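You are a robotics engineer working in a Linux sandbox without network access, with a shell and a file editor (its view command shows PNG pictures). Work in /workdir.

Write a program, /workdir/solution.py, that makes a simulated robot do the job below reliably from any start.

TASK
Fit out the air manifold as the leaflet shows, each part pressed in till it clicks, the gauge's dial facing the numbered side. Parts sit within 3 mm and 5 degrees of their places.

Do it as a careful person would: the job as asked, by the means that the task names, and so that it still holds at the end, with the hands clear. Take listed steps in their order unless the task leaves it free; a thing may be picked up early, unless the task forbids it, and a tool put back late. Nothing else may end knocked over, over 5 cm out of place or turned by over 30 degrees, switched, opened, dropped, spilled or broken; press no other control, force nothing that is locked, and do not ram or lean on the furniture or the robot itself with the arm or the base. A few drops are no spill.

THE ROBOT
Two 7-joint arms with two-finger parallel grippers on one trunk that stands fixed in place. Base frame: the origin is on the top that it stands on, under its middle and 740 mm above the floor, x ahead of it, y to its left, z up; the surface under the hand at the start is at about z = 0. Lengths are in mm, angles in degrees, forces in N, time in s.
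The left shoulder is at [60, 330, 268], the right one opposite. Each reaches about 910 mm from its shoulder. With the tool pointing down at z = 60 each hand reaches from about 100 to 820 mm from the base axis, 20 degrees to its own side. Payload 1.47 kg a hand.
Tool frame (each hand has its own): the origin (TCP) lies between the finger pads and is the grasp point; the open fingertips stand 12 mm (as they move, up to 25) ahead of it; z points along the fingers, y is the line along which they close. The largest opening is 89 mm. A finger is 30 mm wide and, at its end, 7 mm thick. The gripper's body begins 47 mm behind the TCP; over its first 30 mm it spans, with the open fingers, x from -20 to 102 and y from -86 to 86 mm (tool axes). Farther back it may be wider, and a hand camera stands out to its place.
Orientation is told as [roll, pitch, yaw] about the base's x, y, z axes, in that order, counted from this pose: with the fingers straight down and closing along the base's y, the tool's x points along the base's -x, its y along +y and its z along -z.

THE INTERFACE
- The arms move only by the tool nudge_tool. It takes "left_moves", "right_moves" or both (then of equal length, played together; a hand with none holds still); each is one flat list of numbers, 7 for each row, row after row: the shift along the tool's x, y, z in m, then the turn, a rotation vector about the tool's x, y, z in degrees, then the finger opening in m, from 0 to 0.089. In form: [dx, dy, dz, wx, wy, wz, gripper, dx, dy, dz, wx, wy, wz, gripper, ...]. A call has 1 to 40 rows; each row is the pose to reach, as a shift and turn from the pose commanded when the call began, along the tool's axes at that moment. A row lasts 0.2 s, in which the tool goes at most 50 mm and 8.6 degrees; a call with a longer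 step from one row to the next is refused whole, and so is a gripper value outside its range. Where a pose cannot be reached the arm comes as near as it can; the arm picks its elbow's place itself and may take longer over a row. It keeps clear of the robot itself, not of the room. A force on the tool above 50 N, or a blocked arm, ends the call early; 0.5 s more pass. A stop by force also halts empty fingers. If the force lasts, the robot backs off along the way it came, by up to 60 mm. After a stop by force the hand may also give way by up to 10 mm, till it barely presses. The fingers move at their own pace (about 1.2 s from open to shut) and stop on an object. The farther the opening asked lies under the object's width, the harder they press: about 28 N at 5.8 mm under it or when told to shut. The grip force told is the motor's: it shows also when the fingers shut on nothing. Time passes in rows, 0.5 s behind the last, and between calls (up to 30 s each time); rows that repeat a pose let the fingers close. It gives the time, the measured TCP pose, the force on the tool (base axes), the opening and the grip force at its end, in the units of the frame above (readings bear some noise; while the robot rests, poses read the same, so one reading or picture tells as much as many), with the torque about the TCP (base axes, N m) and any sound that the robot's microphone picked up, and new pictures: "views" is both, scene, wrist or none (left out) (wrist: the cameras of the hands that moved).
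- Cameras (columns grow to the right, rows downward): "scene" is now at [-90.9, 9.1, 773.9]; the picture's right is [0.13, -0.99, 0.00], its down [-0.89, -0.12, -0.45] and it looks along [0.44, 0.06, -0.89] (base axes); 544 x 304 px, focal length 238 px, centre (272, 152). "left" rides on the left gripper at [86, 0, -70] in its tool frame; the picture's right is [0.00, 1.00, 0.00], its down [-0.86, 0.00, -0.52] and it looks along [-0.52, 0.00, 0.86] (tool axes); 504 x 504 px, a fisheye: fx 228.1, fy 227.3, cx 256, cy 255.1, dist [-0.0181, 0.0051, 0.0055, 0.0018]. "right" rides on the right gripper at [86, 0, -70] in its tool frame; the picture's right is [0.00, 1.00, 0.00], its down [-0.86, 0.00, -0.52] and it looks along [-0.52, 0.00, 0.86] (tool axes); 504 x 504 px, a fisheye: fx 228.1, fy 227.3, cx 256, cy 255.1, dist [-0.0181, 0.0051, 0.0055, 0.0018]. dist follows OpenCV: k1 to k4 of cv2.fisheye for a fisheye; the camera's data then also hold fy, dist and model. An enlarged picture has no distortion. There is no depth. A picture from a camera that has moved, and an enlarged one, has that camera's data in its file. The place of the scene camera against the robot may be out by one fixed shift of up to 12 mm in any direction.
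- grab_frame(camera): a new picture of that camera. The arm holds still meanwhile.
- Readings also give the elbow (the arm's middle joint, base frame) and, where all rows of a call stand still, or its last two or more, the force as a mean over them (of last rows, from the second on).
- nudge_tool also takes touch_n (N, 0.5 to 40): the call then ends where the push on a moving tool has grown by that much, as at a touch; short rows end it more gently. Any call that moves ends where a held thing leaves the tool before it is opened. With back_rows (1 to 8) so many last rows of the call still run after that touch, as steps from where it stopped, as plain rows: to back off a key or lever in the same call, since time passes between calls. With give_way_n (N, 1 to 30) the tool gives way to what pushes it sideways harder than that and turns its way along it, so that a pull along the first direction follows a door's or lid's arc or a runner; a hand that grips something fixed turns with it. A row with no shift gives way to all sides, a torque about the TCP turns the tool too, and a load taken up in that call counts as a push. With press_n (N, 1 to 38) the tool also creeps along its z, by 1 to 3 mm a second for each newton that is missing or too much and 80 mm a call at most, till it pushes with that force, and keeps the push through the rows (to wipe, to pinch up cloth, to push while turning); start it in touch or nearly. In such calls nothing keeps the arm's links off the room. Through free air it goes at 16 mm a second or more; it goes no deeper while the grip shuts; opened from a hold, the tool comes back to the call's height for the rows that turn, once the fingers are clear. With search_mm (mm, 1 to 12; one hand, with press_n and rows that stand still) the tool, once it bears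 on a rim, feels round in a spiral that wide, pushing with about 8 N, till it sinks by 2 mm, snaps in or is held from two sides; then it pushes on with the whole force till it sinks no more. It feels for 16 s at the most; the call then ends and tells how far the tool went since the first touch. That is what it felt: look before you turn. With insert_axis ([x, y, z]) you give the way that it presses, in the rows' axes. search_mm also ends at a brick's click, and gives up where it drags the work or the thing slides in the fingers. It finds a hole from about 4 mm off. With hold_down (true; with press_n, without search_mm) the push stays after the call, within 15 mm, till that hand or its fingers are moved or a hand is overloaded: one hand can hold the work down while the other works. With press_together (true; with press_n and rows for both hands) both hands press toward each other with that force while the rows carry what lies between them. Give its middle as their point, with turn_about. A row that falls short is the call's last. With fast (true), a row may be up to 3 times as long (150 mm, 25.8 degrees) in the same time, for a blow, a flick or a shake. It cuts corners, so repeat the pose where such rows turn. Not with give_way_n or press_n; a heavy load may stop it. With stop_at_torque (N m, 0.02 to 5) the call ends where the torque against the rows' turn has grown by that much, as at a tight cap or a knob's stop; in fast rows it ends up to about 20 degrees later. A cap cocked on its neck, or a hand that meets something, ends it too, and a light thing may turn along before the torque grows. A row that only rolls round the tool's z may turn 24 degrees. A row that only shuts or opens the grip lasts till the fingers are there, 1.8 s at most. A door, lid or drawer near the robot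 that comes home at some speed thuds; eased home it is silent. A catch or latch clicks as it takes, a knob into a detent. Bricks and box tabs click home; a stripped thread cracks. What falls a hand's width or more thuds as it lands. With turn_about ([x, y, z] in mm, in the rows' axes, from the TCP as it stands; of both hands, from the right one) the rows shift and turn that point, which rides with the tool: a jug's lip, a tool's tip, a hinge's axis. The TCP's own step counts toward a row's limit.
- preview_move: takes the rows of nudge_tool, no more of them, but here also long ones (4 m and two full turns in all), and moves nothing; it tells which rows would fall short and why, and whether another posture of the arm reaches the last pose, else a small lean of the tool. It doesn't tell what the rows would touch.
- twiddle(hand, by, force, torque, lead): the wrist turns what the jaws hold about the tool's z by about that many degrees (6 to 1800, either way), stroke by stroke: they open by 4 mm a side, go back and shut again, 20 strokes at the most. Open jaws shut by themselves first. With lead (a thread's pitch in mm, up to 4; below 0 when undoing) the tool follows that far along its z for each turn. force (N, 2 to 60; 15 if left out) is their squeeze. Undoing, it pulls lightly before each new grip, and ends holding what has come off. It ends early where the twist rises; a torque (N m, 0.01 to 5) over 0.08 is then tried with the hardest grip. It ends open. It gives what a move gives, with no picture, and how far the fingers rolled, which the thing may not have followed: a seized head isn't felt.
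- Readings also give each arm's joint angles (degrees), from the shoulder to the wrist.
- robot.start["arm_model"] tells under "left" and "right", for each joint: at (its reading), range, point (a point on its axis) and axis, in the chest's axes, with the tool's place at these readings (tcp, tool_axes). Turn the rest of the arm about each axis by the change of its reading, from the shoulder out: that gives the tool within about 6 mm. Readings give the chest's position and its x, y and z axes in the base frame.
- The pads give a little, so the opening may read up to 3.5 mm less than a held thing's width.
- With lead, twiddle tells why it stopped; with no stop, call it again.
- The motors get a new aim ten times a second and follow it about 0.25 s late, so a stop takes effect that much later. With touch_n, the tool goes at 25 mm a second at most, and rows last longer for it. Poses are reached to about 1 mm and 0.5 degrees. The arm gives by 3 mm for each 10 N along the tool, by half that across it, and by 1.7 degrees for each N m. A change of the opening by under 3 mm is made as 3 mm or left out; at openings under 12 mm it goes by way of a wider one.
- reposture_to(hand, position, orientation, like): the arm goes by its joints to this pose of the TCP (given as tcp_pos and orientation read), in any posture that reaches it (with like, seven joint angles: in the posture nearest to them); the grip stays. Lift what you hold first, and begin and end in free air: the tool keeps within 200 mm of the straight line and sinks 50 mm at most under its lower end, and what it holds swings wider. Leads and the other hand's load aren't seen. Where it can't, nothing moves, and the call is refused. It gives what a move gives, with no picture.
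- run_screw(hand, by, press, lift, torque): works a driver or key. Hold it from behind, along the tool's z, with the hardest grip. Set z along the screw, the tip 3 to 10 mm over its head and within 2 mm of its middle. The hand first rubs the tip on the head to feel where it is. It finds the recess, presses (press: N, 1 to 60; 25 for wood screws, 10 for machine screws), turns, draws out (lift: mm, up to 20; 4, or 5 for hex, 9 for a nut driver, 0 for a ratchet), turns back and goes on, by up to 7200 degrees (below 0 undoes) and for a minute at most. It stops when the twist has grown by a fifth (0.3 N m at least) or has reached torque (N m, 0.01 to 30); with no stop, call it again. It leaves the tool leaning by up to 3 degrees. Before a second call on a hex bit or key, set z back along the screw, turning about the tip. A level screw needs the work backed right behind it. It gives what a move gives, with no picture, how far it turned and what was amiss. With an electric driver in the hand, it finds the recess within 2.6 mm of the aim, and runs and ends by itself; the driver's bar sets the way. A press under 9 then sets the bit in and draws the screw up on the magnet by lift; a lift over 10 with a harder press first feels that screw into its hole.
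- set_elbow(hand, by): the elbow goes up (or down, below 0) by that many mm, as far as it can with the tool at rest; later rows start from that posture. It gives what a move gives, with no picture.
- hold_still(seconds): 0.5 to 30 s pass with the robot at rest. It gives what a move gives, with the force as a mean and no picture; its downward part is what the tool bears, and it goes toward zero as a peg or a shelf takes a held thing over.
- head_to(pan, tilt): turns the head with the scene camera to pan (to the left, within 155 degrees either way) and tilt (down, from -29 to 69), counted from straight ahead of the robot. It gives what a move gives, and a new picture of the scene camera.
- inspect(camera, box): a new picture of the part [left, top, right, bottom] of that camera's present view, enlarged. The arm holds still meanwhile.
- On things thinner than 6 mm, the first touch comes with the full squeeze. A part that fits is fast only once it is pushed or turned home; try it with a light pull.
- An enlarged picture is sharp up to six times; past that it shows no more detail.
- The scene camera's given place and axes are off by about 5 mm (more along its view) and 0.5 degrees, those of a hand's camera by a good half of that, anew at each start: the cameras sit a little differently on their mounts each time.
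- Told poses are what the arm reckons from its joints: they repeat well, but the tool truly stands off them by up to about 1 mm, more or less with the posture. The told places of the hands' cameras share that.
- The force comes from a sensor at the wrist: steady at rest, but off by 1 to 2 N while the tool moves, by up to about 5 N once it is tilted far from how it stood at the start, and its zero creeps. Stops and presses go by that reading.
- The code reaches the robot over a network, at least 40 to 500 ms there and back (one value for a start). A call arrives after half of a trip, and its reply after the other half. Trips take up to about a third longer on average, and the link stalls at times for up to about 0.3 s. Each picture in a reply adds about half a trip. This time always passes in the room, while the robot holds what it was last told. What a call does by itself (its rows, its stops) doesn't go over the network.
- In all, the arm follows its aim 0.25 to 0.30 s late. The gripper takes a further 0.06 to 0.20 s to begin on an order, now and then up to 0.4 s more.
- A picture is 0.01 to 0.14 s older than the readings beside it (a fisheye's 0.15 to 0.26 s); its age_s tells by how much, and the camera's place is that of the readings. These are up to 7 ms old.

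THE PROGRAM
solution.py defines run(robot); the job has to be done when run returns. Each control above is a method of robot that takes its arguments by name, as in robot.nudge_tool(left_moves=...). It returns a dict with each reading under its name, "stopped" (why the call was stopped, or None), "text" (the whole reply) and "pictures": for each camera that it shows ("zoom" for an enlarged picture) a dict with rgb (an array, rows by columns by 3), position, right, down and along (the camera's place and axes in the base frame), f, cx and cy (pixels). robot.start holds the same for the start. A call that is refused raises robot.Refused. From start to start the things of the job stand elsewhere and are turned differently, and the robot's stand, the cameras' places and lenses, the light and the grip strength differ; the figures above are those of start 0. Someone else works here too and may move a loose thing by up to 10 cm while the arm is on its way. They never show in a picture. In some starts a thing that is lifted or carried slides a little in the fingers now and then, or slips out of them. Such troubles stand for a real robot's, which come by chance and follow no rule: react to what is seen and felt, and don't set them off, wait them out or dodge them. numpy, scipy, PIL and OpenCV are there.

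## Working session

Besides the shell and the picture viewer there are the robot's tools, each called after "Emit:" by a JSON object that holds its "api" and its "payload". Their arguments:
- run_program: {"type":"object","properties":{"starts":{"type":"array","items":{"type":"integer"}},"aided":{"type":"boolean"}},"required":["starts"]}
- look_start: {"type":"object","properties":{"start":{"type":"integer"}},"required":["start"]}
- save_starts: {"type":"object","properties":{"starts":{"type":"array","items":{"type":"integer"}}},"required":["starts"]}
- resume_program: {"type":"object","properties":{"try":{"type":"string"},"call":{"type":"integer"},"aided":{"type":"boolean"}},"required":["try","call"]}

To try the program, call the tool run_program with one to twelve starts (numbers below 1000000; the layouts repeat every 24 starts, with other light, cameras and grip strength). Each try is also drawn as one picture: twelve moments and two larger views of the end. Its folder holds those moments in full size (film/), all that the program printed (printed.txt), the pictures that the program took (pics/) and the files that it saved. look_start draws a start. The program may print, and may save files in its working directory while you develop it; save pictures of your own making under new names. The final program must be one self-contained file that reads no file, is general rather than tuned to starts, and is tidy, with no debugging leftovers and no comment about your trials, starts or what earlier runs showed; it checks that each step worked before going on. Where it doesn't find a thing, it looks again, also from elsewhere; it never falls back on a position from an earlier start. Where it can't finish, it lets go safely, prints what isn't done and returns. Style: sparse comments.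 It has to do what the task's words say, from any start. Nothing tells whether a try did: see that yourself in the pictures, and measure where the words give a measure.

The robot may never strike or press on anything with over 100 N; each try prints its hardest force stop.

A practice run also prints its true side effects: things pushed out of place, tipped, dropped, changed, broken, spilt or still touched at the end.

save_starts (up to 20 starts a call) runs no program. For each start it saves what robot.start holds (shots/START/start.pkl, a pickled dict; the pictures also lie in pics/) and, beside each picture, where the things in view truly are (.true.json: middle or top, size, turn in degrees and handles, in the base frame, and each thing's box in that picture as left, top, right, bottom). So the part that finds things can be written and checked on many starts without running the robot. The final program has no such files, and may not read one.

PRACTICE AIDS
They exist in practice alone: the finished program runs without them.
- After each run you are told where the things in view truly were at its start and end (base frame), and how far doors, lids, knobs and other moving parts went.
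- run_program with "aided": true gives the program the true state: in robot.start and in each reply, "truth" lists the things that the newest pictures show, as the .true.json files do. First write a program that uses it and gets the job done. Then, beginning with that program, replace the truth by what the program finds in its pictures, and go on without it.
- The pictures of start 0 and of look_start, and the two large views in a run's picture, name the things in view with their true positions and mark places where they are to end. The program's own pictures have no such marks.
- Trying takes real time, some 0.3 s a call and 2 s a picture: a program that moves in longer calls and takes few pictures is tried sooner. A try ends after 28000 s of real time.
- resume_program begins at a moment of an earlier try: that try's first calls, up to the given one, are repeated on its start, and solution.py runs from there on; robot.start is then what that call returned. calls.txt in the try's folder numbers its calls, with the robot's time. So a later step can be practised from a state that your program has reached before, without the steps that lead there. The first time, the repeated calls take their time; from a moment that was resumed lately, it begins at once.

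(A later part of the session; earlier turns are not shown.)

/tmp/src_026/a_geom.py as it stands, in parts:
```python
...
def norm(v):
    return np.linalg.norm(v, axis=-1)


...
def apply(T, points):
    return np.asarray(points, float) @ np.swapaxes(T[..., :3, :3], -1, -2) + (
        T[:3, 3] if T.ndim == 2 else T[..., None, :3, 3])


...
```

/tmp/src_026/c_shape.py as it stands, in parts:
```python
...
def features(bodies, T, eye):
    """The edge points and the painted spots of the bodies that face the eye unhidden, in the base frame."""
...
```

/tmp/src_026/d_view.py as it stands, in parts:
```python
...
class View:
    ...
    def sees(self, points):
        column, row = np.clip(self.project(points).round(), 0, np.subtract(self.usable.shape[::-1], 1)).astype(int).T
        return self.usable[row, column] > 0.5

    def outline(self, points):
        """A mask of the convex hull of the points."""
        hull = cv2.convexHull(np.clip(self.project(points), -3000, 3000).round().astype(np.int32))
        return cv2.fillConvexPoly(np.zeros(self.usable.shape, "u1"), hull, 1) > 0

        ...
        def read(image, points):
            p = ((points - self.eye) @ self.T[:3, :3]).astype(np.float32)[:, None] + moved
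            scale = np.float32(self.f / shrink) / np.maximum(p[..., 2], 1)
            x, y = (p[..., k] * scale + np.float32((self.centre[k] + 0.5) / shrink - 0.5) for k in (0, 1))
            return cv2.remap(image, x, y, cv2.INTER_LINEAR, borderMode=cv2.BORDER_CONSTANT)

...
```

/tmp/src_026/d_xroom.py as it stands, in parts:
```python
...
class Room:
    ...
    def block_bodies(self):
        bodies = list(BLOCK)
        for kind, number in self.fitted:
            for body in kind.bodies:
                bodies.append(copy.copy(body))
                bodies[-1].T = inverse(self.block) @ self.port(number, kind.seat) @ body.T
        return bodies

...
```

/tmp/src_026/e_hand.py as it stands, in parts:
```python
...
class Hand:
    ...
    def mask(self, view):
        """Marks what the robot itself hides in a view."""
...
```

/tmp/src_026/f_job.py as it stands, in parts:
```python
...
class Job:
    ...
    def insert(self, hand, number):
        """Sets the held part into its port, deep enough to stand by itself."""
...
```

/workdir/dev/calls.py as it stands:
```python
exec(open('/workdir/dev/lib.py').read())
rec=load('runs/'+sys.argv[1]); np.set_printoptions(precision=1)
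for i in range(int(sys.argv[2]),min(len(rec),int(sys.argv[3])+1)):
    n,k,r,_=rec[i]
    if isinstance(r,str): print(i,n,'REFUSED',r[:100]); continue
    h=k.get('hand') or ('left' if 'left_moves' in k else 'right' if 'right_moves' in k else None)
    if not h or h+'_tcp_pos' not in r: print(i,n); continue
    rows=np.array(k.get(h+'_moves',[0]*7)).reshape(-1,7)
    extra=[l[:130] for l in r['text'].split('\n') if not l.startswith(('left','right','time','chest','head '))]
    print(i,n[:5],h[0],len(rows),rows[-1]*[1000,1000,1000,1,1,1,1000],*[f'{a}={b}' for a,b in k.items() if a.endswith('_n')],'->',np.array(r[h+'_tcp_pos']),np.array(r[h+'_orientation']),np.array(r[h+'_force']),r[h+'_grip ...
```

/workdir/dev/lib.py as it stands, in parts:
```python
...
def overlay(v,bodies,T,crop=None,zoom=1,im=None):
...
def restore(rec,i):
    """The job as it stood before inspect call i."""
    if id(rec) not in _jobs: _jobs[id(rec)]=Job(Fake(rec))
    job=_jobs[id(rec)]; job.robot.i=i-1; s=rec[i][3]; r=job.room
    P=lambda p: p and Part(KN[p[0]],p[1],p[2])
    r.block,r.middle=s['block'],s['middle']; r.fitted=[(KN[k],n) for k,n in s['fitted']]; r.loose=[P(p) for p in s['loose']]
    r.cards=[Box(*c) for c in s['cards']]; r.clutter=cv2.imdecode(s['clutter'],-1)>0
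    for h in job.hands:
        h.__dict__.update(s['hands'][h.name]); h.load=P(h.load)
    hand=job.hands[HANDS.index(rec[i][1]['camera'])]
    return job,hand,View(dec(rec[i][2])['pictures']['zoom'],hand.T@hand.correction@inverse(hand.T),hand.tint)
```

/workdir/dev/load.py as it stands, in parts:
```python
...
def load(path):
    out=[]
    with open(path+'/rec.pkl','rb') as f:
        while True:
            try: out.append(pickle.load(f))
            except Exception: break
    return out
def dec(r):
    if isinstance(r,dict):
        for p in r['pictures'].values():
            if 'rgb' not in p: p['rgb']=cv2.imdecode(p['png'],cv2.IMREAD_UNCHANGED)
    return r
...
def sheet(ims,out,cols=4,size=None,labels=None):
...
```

```bash
cd /workdir && cat > /tmp/t1.py <<'E'
exec(open('/workdir/dev/lib.py').read())
import glob
np.set_printoptions(precision=1,suppress=True,linewidth=220)
for run in ['026_start0','026_start8']:
    rec=load('runs/'+run)
    for i,(n,k,r,_) in enumerate(rec):
        if n=='nudge_tool' and k.get('touch_n')==5 and not isinstance(r,str) and r['stopped']:
            h='left' if 'left_moves' in k else 'right'
            rows=np.array(k[h+'_moves']).reshape(-1,7)
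            print(run,i,h,rows[-1]*[1000,1000,1000,1,1,1,1000],'from',np.array(rec[i-1][2][h+'_tcp_pos']),'to',np.array(r[h+'_tcp_pos']),np.array(r[h+'_orientation']),np.array(r[h+'_force']),np.array(r[h+'_moment']).round(2).tolist(),r[h+'_grip_width'])
            print('    ',r['stopped'][:260], np.array(r[h+'_joint angles']))
E
python3 /tmp/t1.py
```

```text
026_start0 183 right [-19.4  -0.   20.8   0.    0.    0.   33.6] from [201.1 287.6  57.3] to [200.9 288.5  39.8] [ 0.  42.9  0.2] [-1.   0.2 -0.1] [-0.01, -0.02, 0.06] 34.1
     stopped in row 8 (right hand): the force on the tool changed by as much as was asked; the commanded pose now lies on the row's line, as far along as the tool got [  59.2   64.     9.3   55.7   29.9   82.5 -125.3]
026_start0 705 right [ 0.   6.  24.1  0.   0.   0.  15. ] from [250.7 359.8  56.3] to [251.2 359.9  38.6] [ -14.     0.1 -171.9] [-0.5 -0.4  0.5] [-0.01, -0.07, 0.0] 15.1
     stopped in row 8 (right hand): the force on the tool changed by as much as was asked; the commanded pose now lies on the row's line, as far along as the tool got [ 86.8  55.3 -20.6  71.9  31.6  45.2  47.8]
026_start0 718 right [ 0.   0.  26.7  0.   0.   0.  15. ] from [251.1 363.4  54. ] to [251.4 363.7  33.9] [   0.2    0.  -171.8] [-0.4  0.1 -0.3] [-0.02, -0.08, 0.0] 15.1
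     stopped in row 8 (right hand): the force on the tool changed by as much as was asked; the commanded pose now lies on the row's line, as far along as the tool got [73.2 71.6  4.1 36.2 -4.1 72.5 67.6]
026_start0 788 right [ 0.   6.7 26.9  0.   0.   0.  20. ] from [182.5  -8.6  56.9] to [182.   -8.2  39. ] [ -14.1    0.  -104.5] [-0.8 -0.5  0.3] [0.0, -0.04, 0.01] 19.9
     stopped in row 7 (right hand): the force on the tool changed by as much as was asked; the commanded pose now lies on the row's line, as far along as the tool got [  6.    3.   57.6 151.8  22.1  31.4 -31.2]
026_start0 799 right [ 0.   0.  24.6  0.   0.   0.  59. ] from [176.8  22.2  51.9] to [177.2  24.2  33.9] [ -0.5   0.1 165.1] [-0.6  0.  -0.4] [-0.02, -0.04, 0.01] 58.8
     stopped in row 8 (right hand): the force on the tool changed by as much as was asked; the commanded pose now lies on the row's line, as far along as the tool got [ 13.8   9.1  55.4 149.1 -17.2  26.3  99.3]
026_start8 249 right [ 0.   0.  19.7  0.   0.   0.  30.3] from [88.2 78.3 54. ] to [87.8 79.4 41.7] [   0.1    0.  -165. ] [0.2 0.1 0.3] [-0.08, 0.02, 0.01] 30.0
     stopped in row 6 (right hand): the force on the tool changed by as much as was asked; the commanded pose now lies on the row's line, as far along as the tool got [ 67.8   9.7  17.7 141.3  -6.   29.7  75.4]
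```

```bash
cd /workdir && python3 dev/calls.py 026_start0 696 720 | sed 's/  */ /g; s/stopped in row.*/touch/' | cut -c1-170; cat > /tmp/t2.py <<'E'
exec(open('/workdir/dev/lib.py').read())
rec=load('runs/026_start0')
ims=[]
for c in (183,705,718,788,799):
    ii=[i for i in range(c,0,-1) if rec[i][0]=='inspect'][:2]
    for i in ii[::-1]:
        im=dec(rec[i][2])['pictures']['zoom']['rgb'].copy(); cv2.putText(im,str(i),(5,20),0,0.7,(255,255,0),2); ims.append(im)
sheet(ims,'/tmp/b.png',4)
E
python3 /tmp/t2.py
```

```text
696 nudge r 3 [ 0. 0. 0. 0. 0. 0. 15.] -> [ 228.3 -542.6 416.1] [ -1.5 -48.1 151.6] [-0.6 0. -0.4] 15.1
697 repos r 1 [0 0 0 0 0 0 0] -> [ 430.1 -408.7 381.1] [ 13.8 -24.5 160. ] [-0.6 0.3 -0.6] 15.1
698 repos r 1 [0 0 0 0 0 0 0] -> [ 533.8 -147.5 314.5] [ 13.4 -6. 175.4] [-1. 0.4 -0.7] 15.1
699 repos r 1 [0 0 0 0 0 0 0] -> [466.3 147.3 215.3] [ 2.2 3.6 -173.6] [-0.3 0.3 -0.4] 15.1
700 repos r 1 [0 0 0 0 0 0 0] -> [251.8 358.4 106.2] [ -14.1 0.1 -171.9] [-0.6 0.2 -0.4] 15.1
701 preview_move
702 nudge r 3 [ 0. 0. 0. 0. 0. 0. 15.] -> [249.6 359.5 106.8] [ -14.1 0.1 -171.9] [-0.6 0.1 -0.6] 15.1
703 inspect
704 nudge r 4 [ 1. 11.7 48.8 -0. 0. 0.2 15. ] -> [250.7 359.8 56.3] [ -14.1 0.1 -171.9] [-0.7 0.4 -0.4] 15.1
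705 nudge r 8 [ 0. 6. 24.1 0. 0. 0. 15. ] touch_n=5 -> [251.2 359.9 38.6] [ -14. 0.1 -171.9] [-0.5 -0.4 0.5] 15.1 touch
706 nudge r 3 [ 0. 0. 0. 0. 0. 0. 22.1] -> [250.9 360.8 39.5] [ -14.1 0.1 -171.9] [-1.3 1.8 1.4] 22.1
707 nudge r 4 [ -1.1 -15.8 -66. 0. -0.1 -0.2 22.1] -> [250.2 358.8 106.7] [ -14.1 0.1 -171.9] [-0.8 0.3 -0.5] 22.1
708 repos r 1 [0 0 0 0 0 0 0] -> [247. 270.9 142.3] [ -2.3 3.1 -117.6] [-0.2 0. -0.9] 22.1
709 repos r 1 [0 0 0 0 0 0 0] -> [229.8 296.4 140.6] [ 0.2 15. -90.1] [-0.7 -0.1 -0.7] 22.1
710 inspect
711 nudge r 3 [ 0. 0. 0. -0. -0. 0. 15.] -> [230.2 296.7 140.9] [ 0. 15. -90.2] [-0.6 0.1 -0.2] 15.1
712 repos r 1 [0 0 0 0 0 0 0] -> [272.3 346.8 123.2] [ -6.3 4.4 -134.5] [-0.7 -0.1 -0.1] 15.1
713 repos r 1 [0 0 0 0 0 0 0] -> [251.1 363.3 103.6] [ -0.2 0.2 -171.9] [-0.6 -0.2 -0.7] 15.1
714 preview_move
715 nudge r 3 [ 0. 0. 0. 0. -0. 0. 15.] -> [251.4 363.2 103.6] [ -0.2 0.1 -171.8] [-0.6 0.3 -0.3] 15.1
716 inspect
717 nudge r 3 [ 0. -0.1 49.5 -0. -0. -0.1 15. ] -> [251.1 363.4 54. ] [ 0.1 0. -171.7] [-0.4 0.2 -0.4] 15.1
718 nudge r 8 [ 0. 0. 26.7 0. 0. 0. 15. ] touch_n=5 -> [251.4 363.7 33.9] [ 0.2 0. -171.8] [-0.4 0.1 -0.3] 15.1 touch
719 nudge r 3 [ 0. 0. 0. 0. 0. 0. 22.1] -> [251.3 364.1 34. ] [ 0. 0. -171.8] [-0.8 0.9 0. ] 22.1
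720 nudge r 4 [ -0.2 0.6 -69.7 0.2 0. 0.1 22.1] -> [251. 363.2 103. ] [ -0.2 0. -171.8] [-0.3 0.1 -0.5] 22.3
```

View /tmp/b.png

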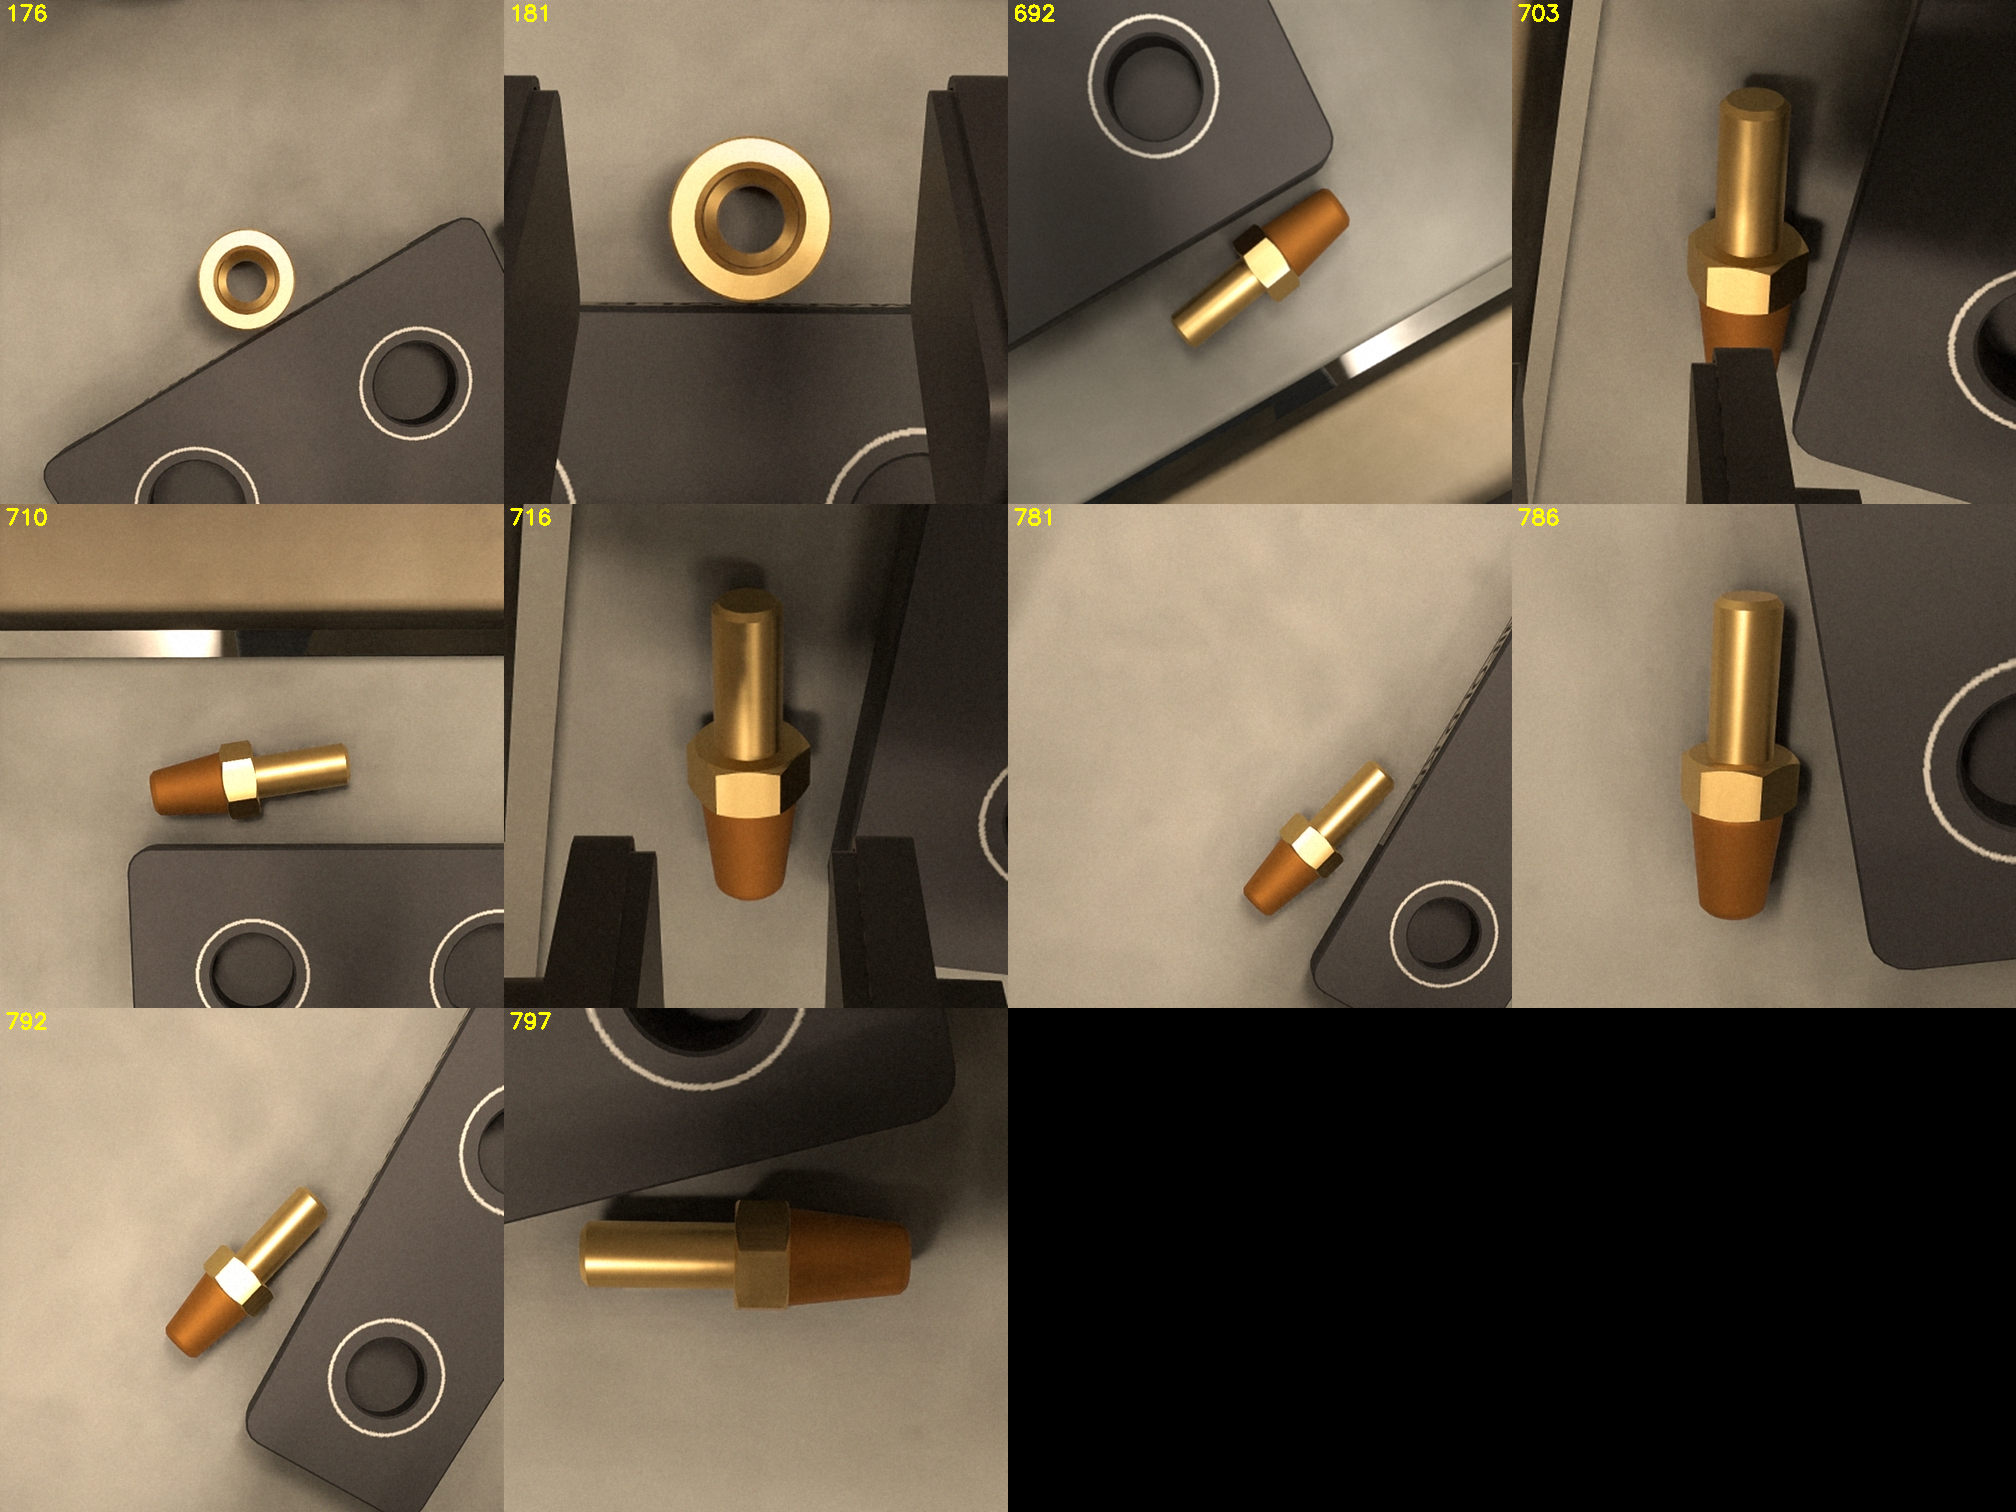

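```bash
cd /workdir && grep "^==\|^prepared\|^end" runs/026_start0/log.txt | tr '\n' ';'; echo; python3 - <<'E'
import sys; sys.path.insert(0,'dev')
from load import *
from collections import Counter
rec=load('runs/026_start0')
c=Counter(); t=Counter(); last=0
for n,k,r,_ in rec[1:]:
    c[n]+=1
    if not isinstance(r,str) and 'time' in r: t[n]+=r['time']-last; last=r['time']
print(c,t)
E
sed -n 240,283p runs/026_start0/log.txt | cut -c1-200; python3 dev/calls.py 026_start0 560 578 | sed 's/  */ /g; s/stopped in row.*asked/touch/' | cut -c1-330
```

```text
prepared 151 188.0 83;== large cartridge 1 151 188.0 83;== large cartridge 2 195 246.1 114;== small cartridge 3 288 350.2 169;== large cartridge 4 356 438.3 216;== small cartridge 5 429 502.8 247;== blue collet 1 532 588.9 291;== blue collet 2 613 658.9 328;== orange collet 3 681 716.4 359;== blue collet 4 889 877.8 443;== orange collet 5 955 932.3 473;== hose tail 1 1032 1001.2 509;== stopper 2 1217 1158.5 590;== hose tail 4 1338 1251.5 640;== silencer 5 1474 1347.4 689;== gauge 3 1927 1732.7 883;end 2090 1849.9 942;
Counter({'nudge_tool': 501, 'reposture_to': 241, 'inspect': 142, 'preview_move': 56, 'head_to': 2}) Counter({'nudge_tool': 1228.6000000000001, 'reposture_to': 618.1, 'head_to': 3.1999999999999993})
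== hose tail 1 1032 1001.2 509
examine hose tail [('hose ', array([261. , -48.6,   9.2]), 0.58, 0.52, 96)] TRUE[-2.  -0.4 -0.2] 96
grasp right move 18.8 17.8 15.3
second [260.8 -49.2   8.6] [-0.2 -0.5 -0.6] 0.54 95.9 TRUE[-1.8  0.2  0.4] 96
   down 0.15930284196608405 [0.1 0.2 0.2] [ 0.   0.  -0.4]
   take hose tail 12.8 12.5 [-0.1  0.  -0.5]
in hand hose tail [ 0.3 -0.3 -0. ] [-0.  -0.1  0.3] 0.64 [15 19 22 16 42  5  4  7  9  5]
    TRUE[-1.1  0.5  0.4] 96
put hose tail [159.   20.1  27.2] -0.5
examine hose tail [('hose ', array([139.3,   1.3,   8.9]), 0.72, 0.7, 95)] TRUE[-1.3 -0.3  0.1] 96
grasp right stem 8.3 24.0 4.7
second [139.2   1.5   8.6] [-0.1  0.2 -0.4] 0.6 95.5 TRUE[-1.2 -0.5  0.4] 96
   down 0.5357923121863395 [0.2 0.5 0.5] [-0.2 -0.1 -0.4]
   take hose tail 14 14.4 [-0.2  0.1 -0.2]
in hand hose tail [ 0.4  0.7 -0.3] [0.  0.2 0.5] 0.66 [44 43 44 28 44 43 34 44 40 33]
    TRUE[-1.5 -0.5 -0.8] 96
in hand hose tail [ 0.7 -0.5  0.3] [ 0.  -0.1  0. ] 0.5 [25 22 15 22 28 28 24 17 20 12]
    TRUE[-0.7 -0.2 -0.8] 70
meet [344.9  69.2 158.6] [ 0.3  0.2 -0.9] [-0.4 -0.8 -0.4] (np.float64(9.487077688922309), np.int64(321))
taker [ 2.5 -0.4  1.4] 0.4 TRUE[-0.7 -1.   1. ] 70
   in -0.05254083925244215 [-0.  -0.1  0.1] [0.2 0.  0.3]
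   take hose tail 12.5 12.5 [-0.2 -0.2  0.4]
port 1 [-1.1  1.3  0.8] 0.03 0.77
in hand hose tail [0.1 0.6 0.5] [-0.1 -4.6 -0. ] 0.6 [18 19 15 20 25 32 14 34 19 19]
    TRUE[-0.9 -1.6 -0.3] 5
   rim 0.6
in hand hose tail [-0.4 -0.   0.5] [0.1 0.2 0. ] 0.59 [38 39 38 25 38 37 38 38 20 16]
   insert 2.0 of 20.5 [0.3 0.5 2. ]
STOP 568 nudge_tool stopped in row 6 (left hand): it sank and bears again, or is held from two sides; the commanded pose is now the measured one
SOUND 568 heard: pop
   bear {'press_n': 9, 'search_mm': 3.5} [324.7 153.2  87.8] [-0.1  0.2  1. ] False
   sought [-2.8 -0.4 21.8]
   top [ 0.5 -0.1  2. ] [-0.2 -0.1  1.1] True
HOME hose tail 1 True 2.1 [ 0.5 -0.1]
TROUBLE the hose tail has not clicked into port 1
   top [ 0.2 -0.2  1.8] [-0.5  0.2  1.2] True
HOME hose tail 1 True 1.8 [ 0.2 -0.2]
TROUBLE the hose tail has not clicked into port 1
   top [ 0.3 -0.4  2. ] [-0.7 -0.1  1.1] True
HOME hose tail 1 True 2.0 [ 0.3 -0.4]
TROUBLE the hose tail has not clicked into port 1
   top [-0.5 -0.2  1.7] [-0.3  0.   1. ] True
HOME hose tail 1 True 1.7 [-0.5 -0.2]
== stopper 2 1217 1158.5 590
560 inspect
561 inspect
562 nudge l 2 [-1.1 3.3 7.6 0.1 4.6 -0. 5.5] -> [330.5 153.5 123.3] [ -0.1 3.9 -90.2] [-0.5 0.1 -0.1] 12.5
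563 nudge l 9 [-1.7 0.1 22.9 0. 0. 0. 5.5] touch_n=3 -> [329.8 152.8 109.9] [ -0.1 4.5 -90.2] [-0.5 0. 0.6] 12.5 touch; the commanded pose now lies on the row's line
564 nudge l 2 [ 0.5 -0. -6. 0. 0. 0. 5.5] -> [329.9 153.4 116. ] [ -0.1 4.4 -90.2] [-0.4 -0.8 -0.1] 12.5
565 nudge l 2 [ 1.6 -4.7 0.3 -0. -0.3 0.1 5.5] -> [325.6 155.3 115.7] [ -0.1 3.9 -90.7] [-0.3 -0.3 0.1] 12.5
566 nudge l 3 [-0.3 0. 4. 0. 0. 0. 5.5] touch_n=4 -> [325.1 155.5 111.8] [ -0.1 3.9 -90.7] [-0.5 -0.2 0. ] 12.5
567 nudge l 13 [-2.6 0.1 22.4 0. 0.3 -0.4 5.5] touch_n=8 -> [325.6 154.8 107.8] [ -0.1 3.9 -90.7] [-0.7 -0.4 0. ] 12.5 touch; the commanded pose now lies on the row's line
568 nudge l 6 [0. 0. 0. 0. 0. 0. 5.5] press_n=9 -> [324.7 153.2 87.8] [ 0.1 4.5 -89.4] [-0.1 0.2 1. ] 12.5 the left tool went since the first touch: [-0.5, -1.7, -0.2] heard: pop stopped in row 6 (left hand): it sank and bears again, or is held from two sides; the commanded pose is now the measured one
569 nudge l 3 [ 0. 0. 0. 0. 0. 0. 19.5] -> [324.7 153.1 87.7] [ 0.1 4.5 -89.4] [-0.3 -0.2 -0.2] 19.2 heard: snap
570 nudge l 3 [ 2.4 0.1 -31.8 0. 0. 0. 19.5] -> [324.6 152.8 119.9] [ 0.2 4.5 -89.5] [-0.2 -0.3 -0.1] 19.2
571 nudge l 3 [0. 0. 0. 0. 0. 0. 0.] -> [324.6 152.7 119.8] [ 0.1 4.5 -89.5] [-0.1 -0.2 -0.1] 0.0
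572 nudge l 2 [ 3. 1. 3.1 0.1 -4.5 0.1 0. ] -> [326.2 156.3 116.8] [ 0.2 -0.1 -89.5] [-0.2 -0.3 0.2] 0.0
573 nudge l 5 [-0. 0. 13.7 0. 0. 0. 0. ] touch_n=4 -> [326.1 156.2 109.1] [ 0.1 0. -89.5] [-0.2 -0.1 1.1] 0.0 touch; the commanded pose now lies on the row's line
574 nudge l 3 [0. 0. 0. 0. 0. 0. 7.] -> [326.5 155.9 109.6] [ 0.1 0. -89.6] [ 0.6 -0.1 2.4] 6.5
575 nudge l 2 [ -1.2 0.7 -21.8 0.1 -0.2 0.9 7. ] -> [326.4 154.7 130.4] [ -0.1 -0.1 -90.6] [-0.2 -0.5 -0.3] 6.5
576 nudge l 3 [ 0. 0. 0. -0. -0. 0. 0.] -> [326.5 154.7 130.5] [ -0.1 -0.1 -90.6] [-0.2 -0.4 -0.3] 0.0
577 nudge l 2 [ 1.3 -1.1 5.8 0. 0.2 0.2 0. ] -> [325.6 155.7 124.6] [ -0.1 -0.1 -90.6] [-0.1 -0.1 0. ] 0.0
578 nudge l 7 [ 0. 0. 22. 0. 0. 0. 0.] touch_n=4 -> [325.8 156.1 108.9] [ -0.1 -0.1 -90.6] [-0.5 0.2 1.2] 0.0 touch; the commanded pose now lies on the row's line
```

```bash
cd /workdir && cat > /tmp/t3.py <<'E'
exec(open('/workdir/dev/lib.py').read())
ims=[]
for run in ('026_start8','026_start0'):
    rec=load('runs/'+run)
    for i in range(1,len(rec)-1):
        if rec[i][0]=='inspect' and rec[i][3] and rec[i][3]['block'] is not None:
            s=rec[i][3]; h=s['hands'][rec[i][1]['camera']]
            if h['load'] and h['load'][3]=='head' and rec[i-1][0]!='inspect' and norm(h['T'][:2,3]-s['block'][:2,3])<100 and h['T'][2,3]<160:
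                job,hand,view=restore(rec,i); view=hand.mask(view); view.usable[view.outline(apply(hand.T @ hand.load.T, hand.load.kind.skin))] = 0
                e=features(job.room.block_bodies(),job.room.block,view.eye).edges; n=view.sees(e).sum()
                print(run,i,h['load'][0],n,len(e),round(n/len(e),2))
                if n/len(e)<0.22 and len(ims)<8:
                    im=overlay(view,job.room.block_bodies(),job.room.block); cv2.putText(im,str(i),(5,20),0,0.7,(255,255,0),2); ims.append(im)
sheet(ims,'/tmp/b.png',4)
E
python3 /tmp/t3.py
```

```text
026_start8 97 large cartridge 81 336 0.24
026_start8 128 large cartridge 198 437 0.45
026_start8 164 small cartridge 197 509 0.39
026_start8 201 large cartridge 189 593 0.32
026_start8 302 small cartridge 74 754 0.1
026_start8 314 small cartridge 73 753 0.1
026_start8 324 small cartridge 74 753 0.1
026_start8 334 small cartridge 73 753 0.1
026_start8 344 small cartridge 73 753 0.1
026_start8 354 small cartridge 73 753 0.1
026_start8 364 small cartridge 75 753 0.1
026_start8 374 small cartridge 73 753 0.1
026_start8 384 small cartridge 74 753 0.1
026_start8 394 small cartridge 76 753 0.1
026_start8 404 small cartridge 74 753 0.1
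026_start8 414 small cartridge 73 753 0.1
026_start8 424 small cartridge 73 754 0.1
026_start0 98 large cartridge 79 336 0.24
026_start0 153 large cartridge 215 438 0.49
026_start0 200 small cartridge 201 509 0.39
026_start0 230 large cartridge 196 593 0.33
026_start0 261 small cartridge 87 755 0.12
026_start0 275 small cartridge 204 699 0.29
026_start0 311 blue collet 318 785 0.41
026_start0 342 blue collet 426 935 0.46
026_start0 373 orange collet 433 1021 0.42
026_start0 384 orange collet 440 1021 0.43
026_start0 395 orange collet 429 1021 0.42
026_start0 426 orange collet 434 1021 0.43
026_start0 457 blue collet 387 1094 0.35
026_start0 493 orange collet 383 1183 0.32
026_start0 560 hose tail 276 1196 0.23
026_start0 624 stopper 533 1262 0.42
026_start0 673 hose tail 470 1286 0.37
026_start0 759 silencer 509 1348 0.38
026_start0 770 silencer 491 1350 0.36
026_start0 867 silencer 252 1235 0.2
026_start0 918 gauge 513 1280 0.4
```

View /tmp/b.png

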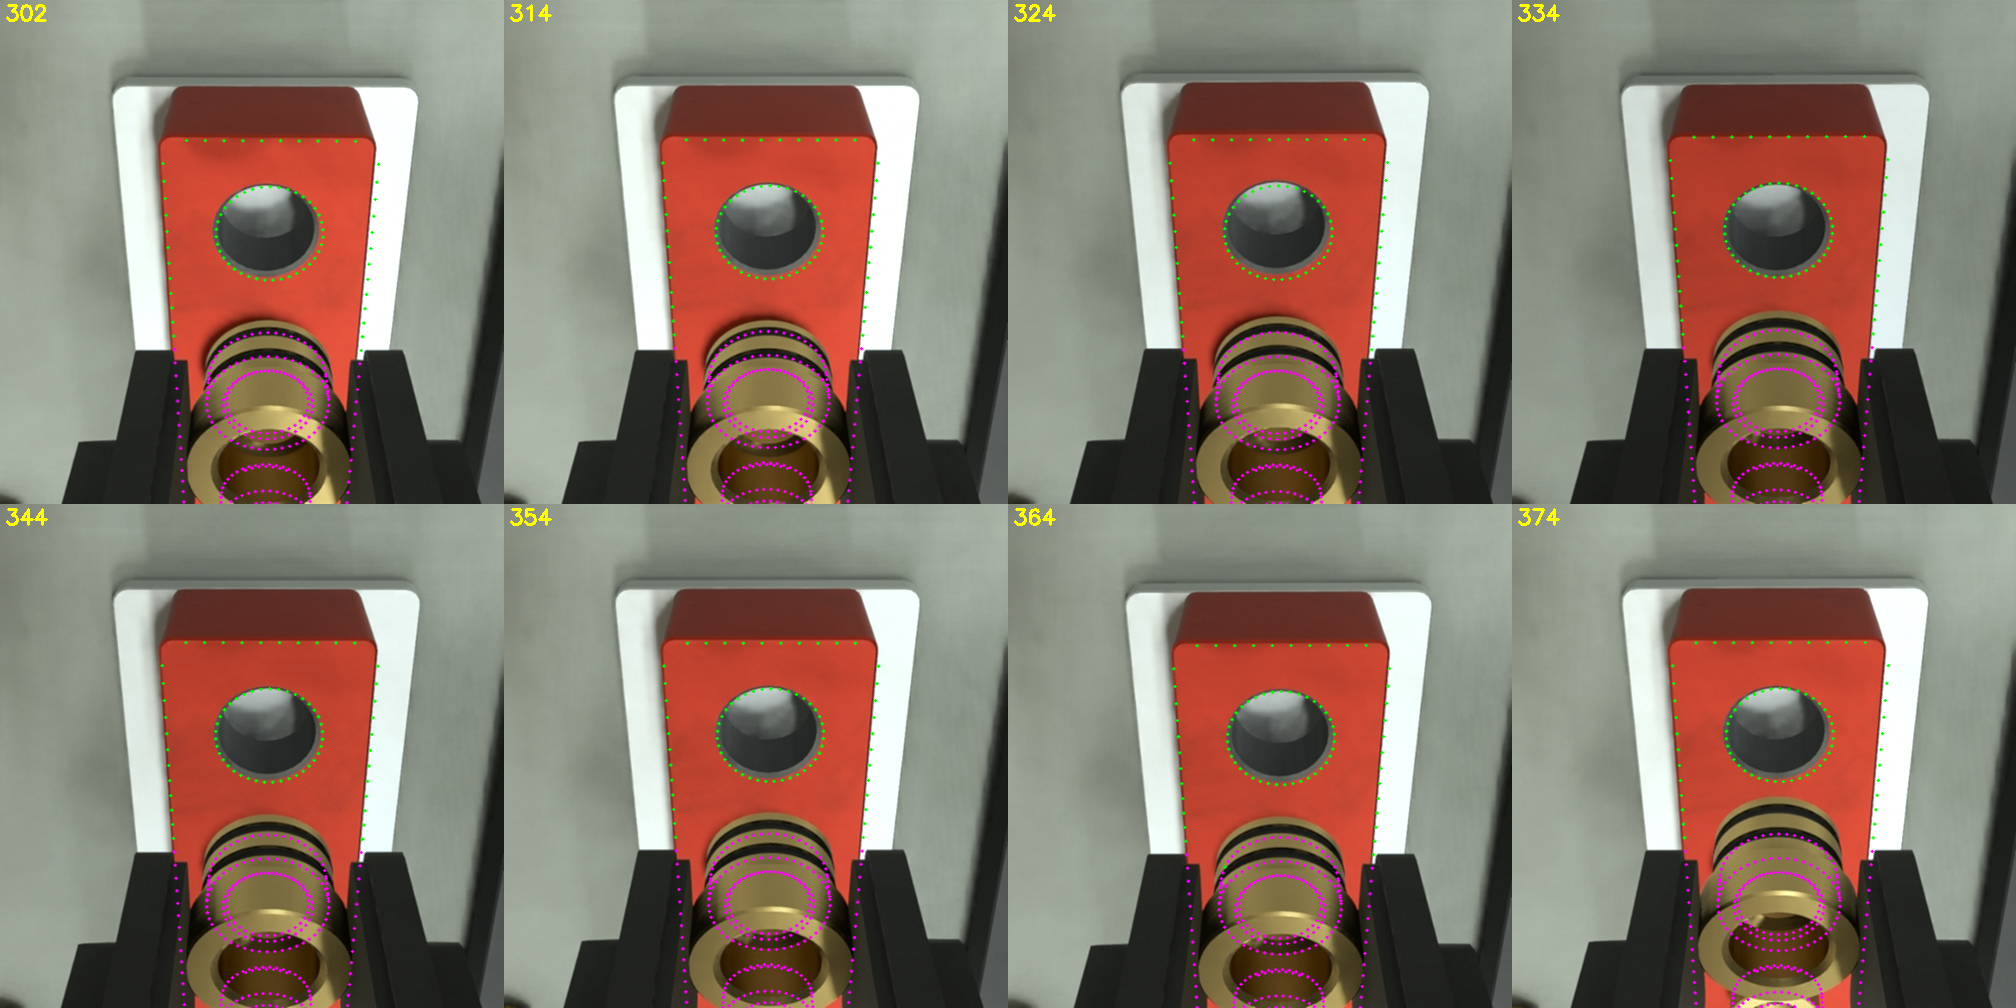

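```bash
cd /workdir && sed -n 344,372p runs/026_start0/log.txt | cut -c1-200; sed -n 398,420p runs/026_start0/log.txt | cut -c1-200; cat > /tmp/t4.py <<'E'
exec(open('/workdir/dev/lib.py').read())
rec=load('runs/026_start0'); ims=[]
idx=[i for i in list(range(722,775))+list(range(835,875)) if rec[i][0]=='inspect']
print(idx)
for i in idx:
    job,hand,view=restore(rec,i)
    im=view.rgb.copy()
    nxt=next(j for j in range(i+1,len(rec)) if rec[j][0]=='inspect'); s=rec[nxt][3]
    for h in job.hands:
        if h.load and s['hands'][h.name]['load']:
            im=overlay(view,h.load.kind.bodies,h.T@s['hands'][h.name]['load'][1],im=im)
    cv2.putText(im,str(i),(5,20),0,0.7,(255,255,0),2); ims.append(im)
sheet(ims[:16],'/tmp/b.png',4)
E
python3 /tmp/t4.py
```

```text
examine silencer [('silen', array([230.2, 361.4,   7.2]), 0.75, 0.65, 90)] TRUE[-0.2 -1.4  0.8] 90
grasp left stem 10.4 15.0 10.0
second [230.2 361.4   6.9] [-0.  -0.1 -0.3] 0.51 89.6 TRUE[-0.2 -1.4  1.1] 90
   down 0.4704453841507813 [ 0.1 -0.6  0.5] [0.7 0.5 0. ]
   take silencer 10 10.1 [ 0.1 -0.5  0.3]
in hand silencer [-4.4 -0.3  3.2] [ 0.  -2.  -0.1] 0.62 [28 18 30 17 31 27 21 17 35 32]
    TRUE[4.7 0.5 3.3] 90
in hand silencer [-1.4  0.4  0.9] [ 0.  -0.   0.9] 0.54 [22 18 18 19 32 18 21 21 19 21]
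    TRUE[0.5 6.1 1.3] 70
meet [362.1  40.4 160. ] [-0.1 -0.6 -0.8] [ 0.   0.9 -0.4] (np.float64(1.115643776802989), np.int64(246))
taker [ 2.6 -1.7  1.4] 0.42 TRUE[-2.4  4.3 -0.1] 70
   in -0.5358482147033079 [-0.1  0.7  0.2] [-0.3  0.2 -0.6]
   take silencer 16.5 16.1 [-0.3  0.1 -0.4]
port 5 [0.9 0.4 0.2] -0.01 0.71
in hand silencer [ 1.3  0.1 -0.6] [ 0.1 -0.1  0. ] 0.49 [21 19 19 23 28 20 23 22 25 23]
    TRUE[-0.9 -4.  -5.3] 6
   rim 5.5
in hand silencer [0.5 0.  5.5] [ 0.2 -0.1  0. ] 0.5 [21 23 24 21 27 18 13 13 18 19]
   insert 0.2 of 20.5 [-0.   0.1  0.2]
STOP 767 nudge_tool stopped in row 6 (right hand): it sank and bears again, or is held from two sides; the commanded pose is now the measured one
   bear {'press_n': 9, 'search_mm': 3.5} [327.1  -3.5  99.5] [-0.2  0.7  0.3] False
   sought [3.5 1.6 8.9]
port 5 [ 0.  -0.3  0.1] -0.02 0.73
in hand silencer [-13.9   1.2   2.3] [  0.2 -28.5   0.1] 0.65 [17 16 22 14 24 21 17 20 25 23]
    TRUE[-2.   9.8  2.5] 4
TROUBLE the silencer has slid too far in the fingers
in hand silencer [-0.3 -0.1  0.4] [ 0.1 -0.2  0.1] 0.66 [40 41 32 25 41 40 41 32 35 26]
    TRUE[-1.9 10.1  2.9] 4
put silencer [162.9  20.8  58.2] -3.8
examine silencer [('silen', array([162.4,   2. ,   6.9]), 0.74, 0.63, 91)] TRUE[-1.4 -0.   1.1] 90
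grasp right stem 0.0 20.0 -3.4
second [162.3   2.    7. ] [-0.1 -0.1  0.1] 0.62 90.4 TRUE[-1.3  0.   1. ] 90
   down -0.24345506757460883 [ 0.3  0.3 -0.2] [-0.5  0.4 -0.6]
   take silencer 10 9.6 [-0.4  0.4 -0.5]
in hand silencer [-1.4  1.   1.3] [ 0.   0.  -0.5] 0.6 [37 36 36 28 34 25 24 17 34 19]
    TRUE[-1.9  0.4  1.8] 90
in hand silencer [ 0.1 -0.7  0. ] [ 0.  -0.  -0.7] 0.6 [33 34 23 33 39 19 21 19 28 26]
    TRUE[-2.1 -1.5  1.5] 65
meet [262.1  67.3 157.9] [ 0.5  0.2 -0.8] [-0.4 -0.8 -0.4] (np.float64(1.9393028744528076), np.int64(131))
taker [1.5 2.1 0.9] 0.43 TRUE[-1.6  0.3 -0.4] 65
   in -0.02822922646894403 [-0.3  0.1 -0. ] [ 0.6 -0.7  0.1]
   take silencer 16.5 16.1 [ 0.5 -0.7  0.5]
port 5 [-0.8 -0.1  0.5] 0.0 0.82
in hand silencer [-2.4 -0.7  2.1] [ 0.1  0.3 -0. ] 0.67 [22 44 43 24 39 16  8 11 15 12]
    TRUE[ 0.  -0.7  1.6] 1
   rim -0.7
in hand silencer [ 0.6 -0.1 -0.7] [-0.1 -0.1 -0. ] 0.62 [40 41 41 42 41 13 19 18 19 21]
   insert 20.0 of 20.5 [-0.2 -0.2 20. ]
   top [-0.3 -0.4  1.9] [ 0.2 -0.8  0.3] False
   bear {'press_n': 35, 'give_way_n': 3} [325.1  -6.4 105.7] [-1.5  2.8 32.5] True
HOME silencer 5 True 0.6 [-2.5  2.5]
== gauge 3 1927 1732.7 883
[728, 734, 739, 741, 746, 759, 760, 770, 771, 772, 837, 842, 847, 849, 855, 867, 868]
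```

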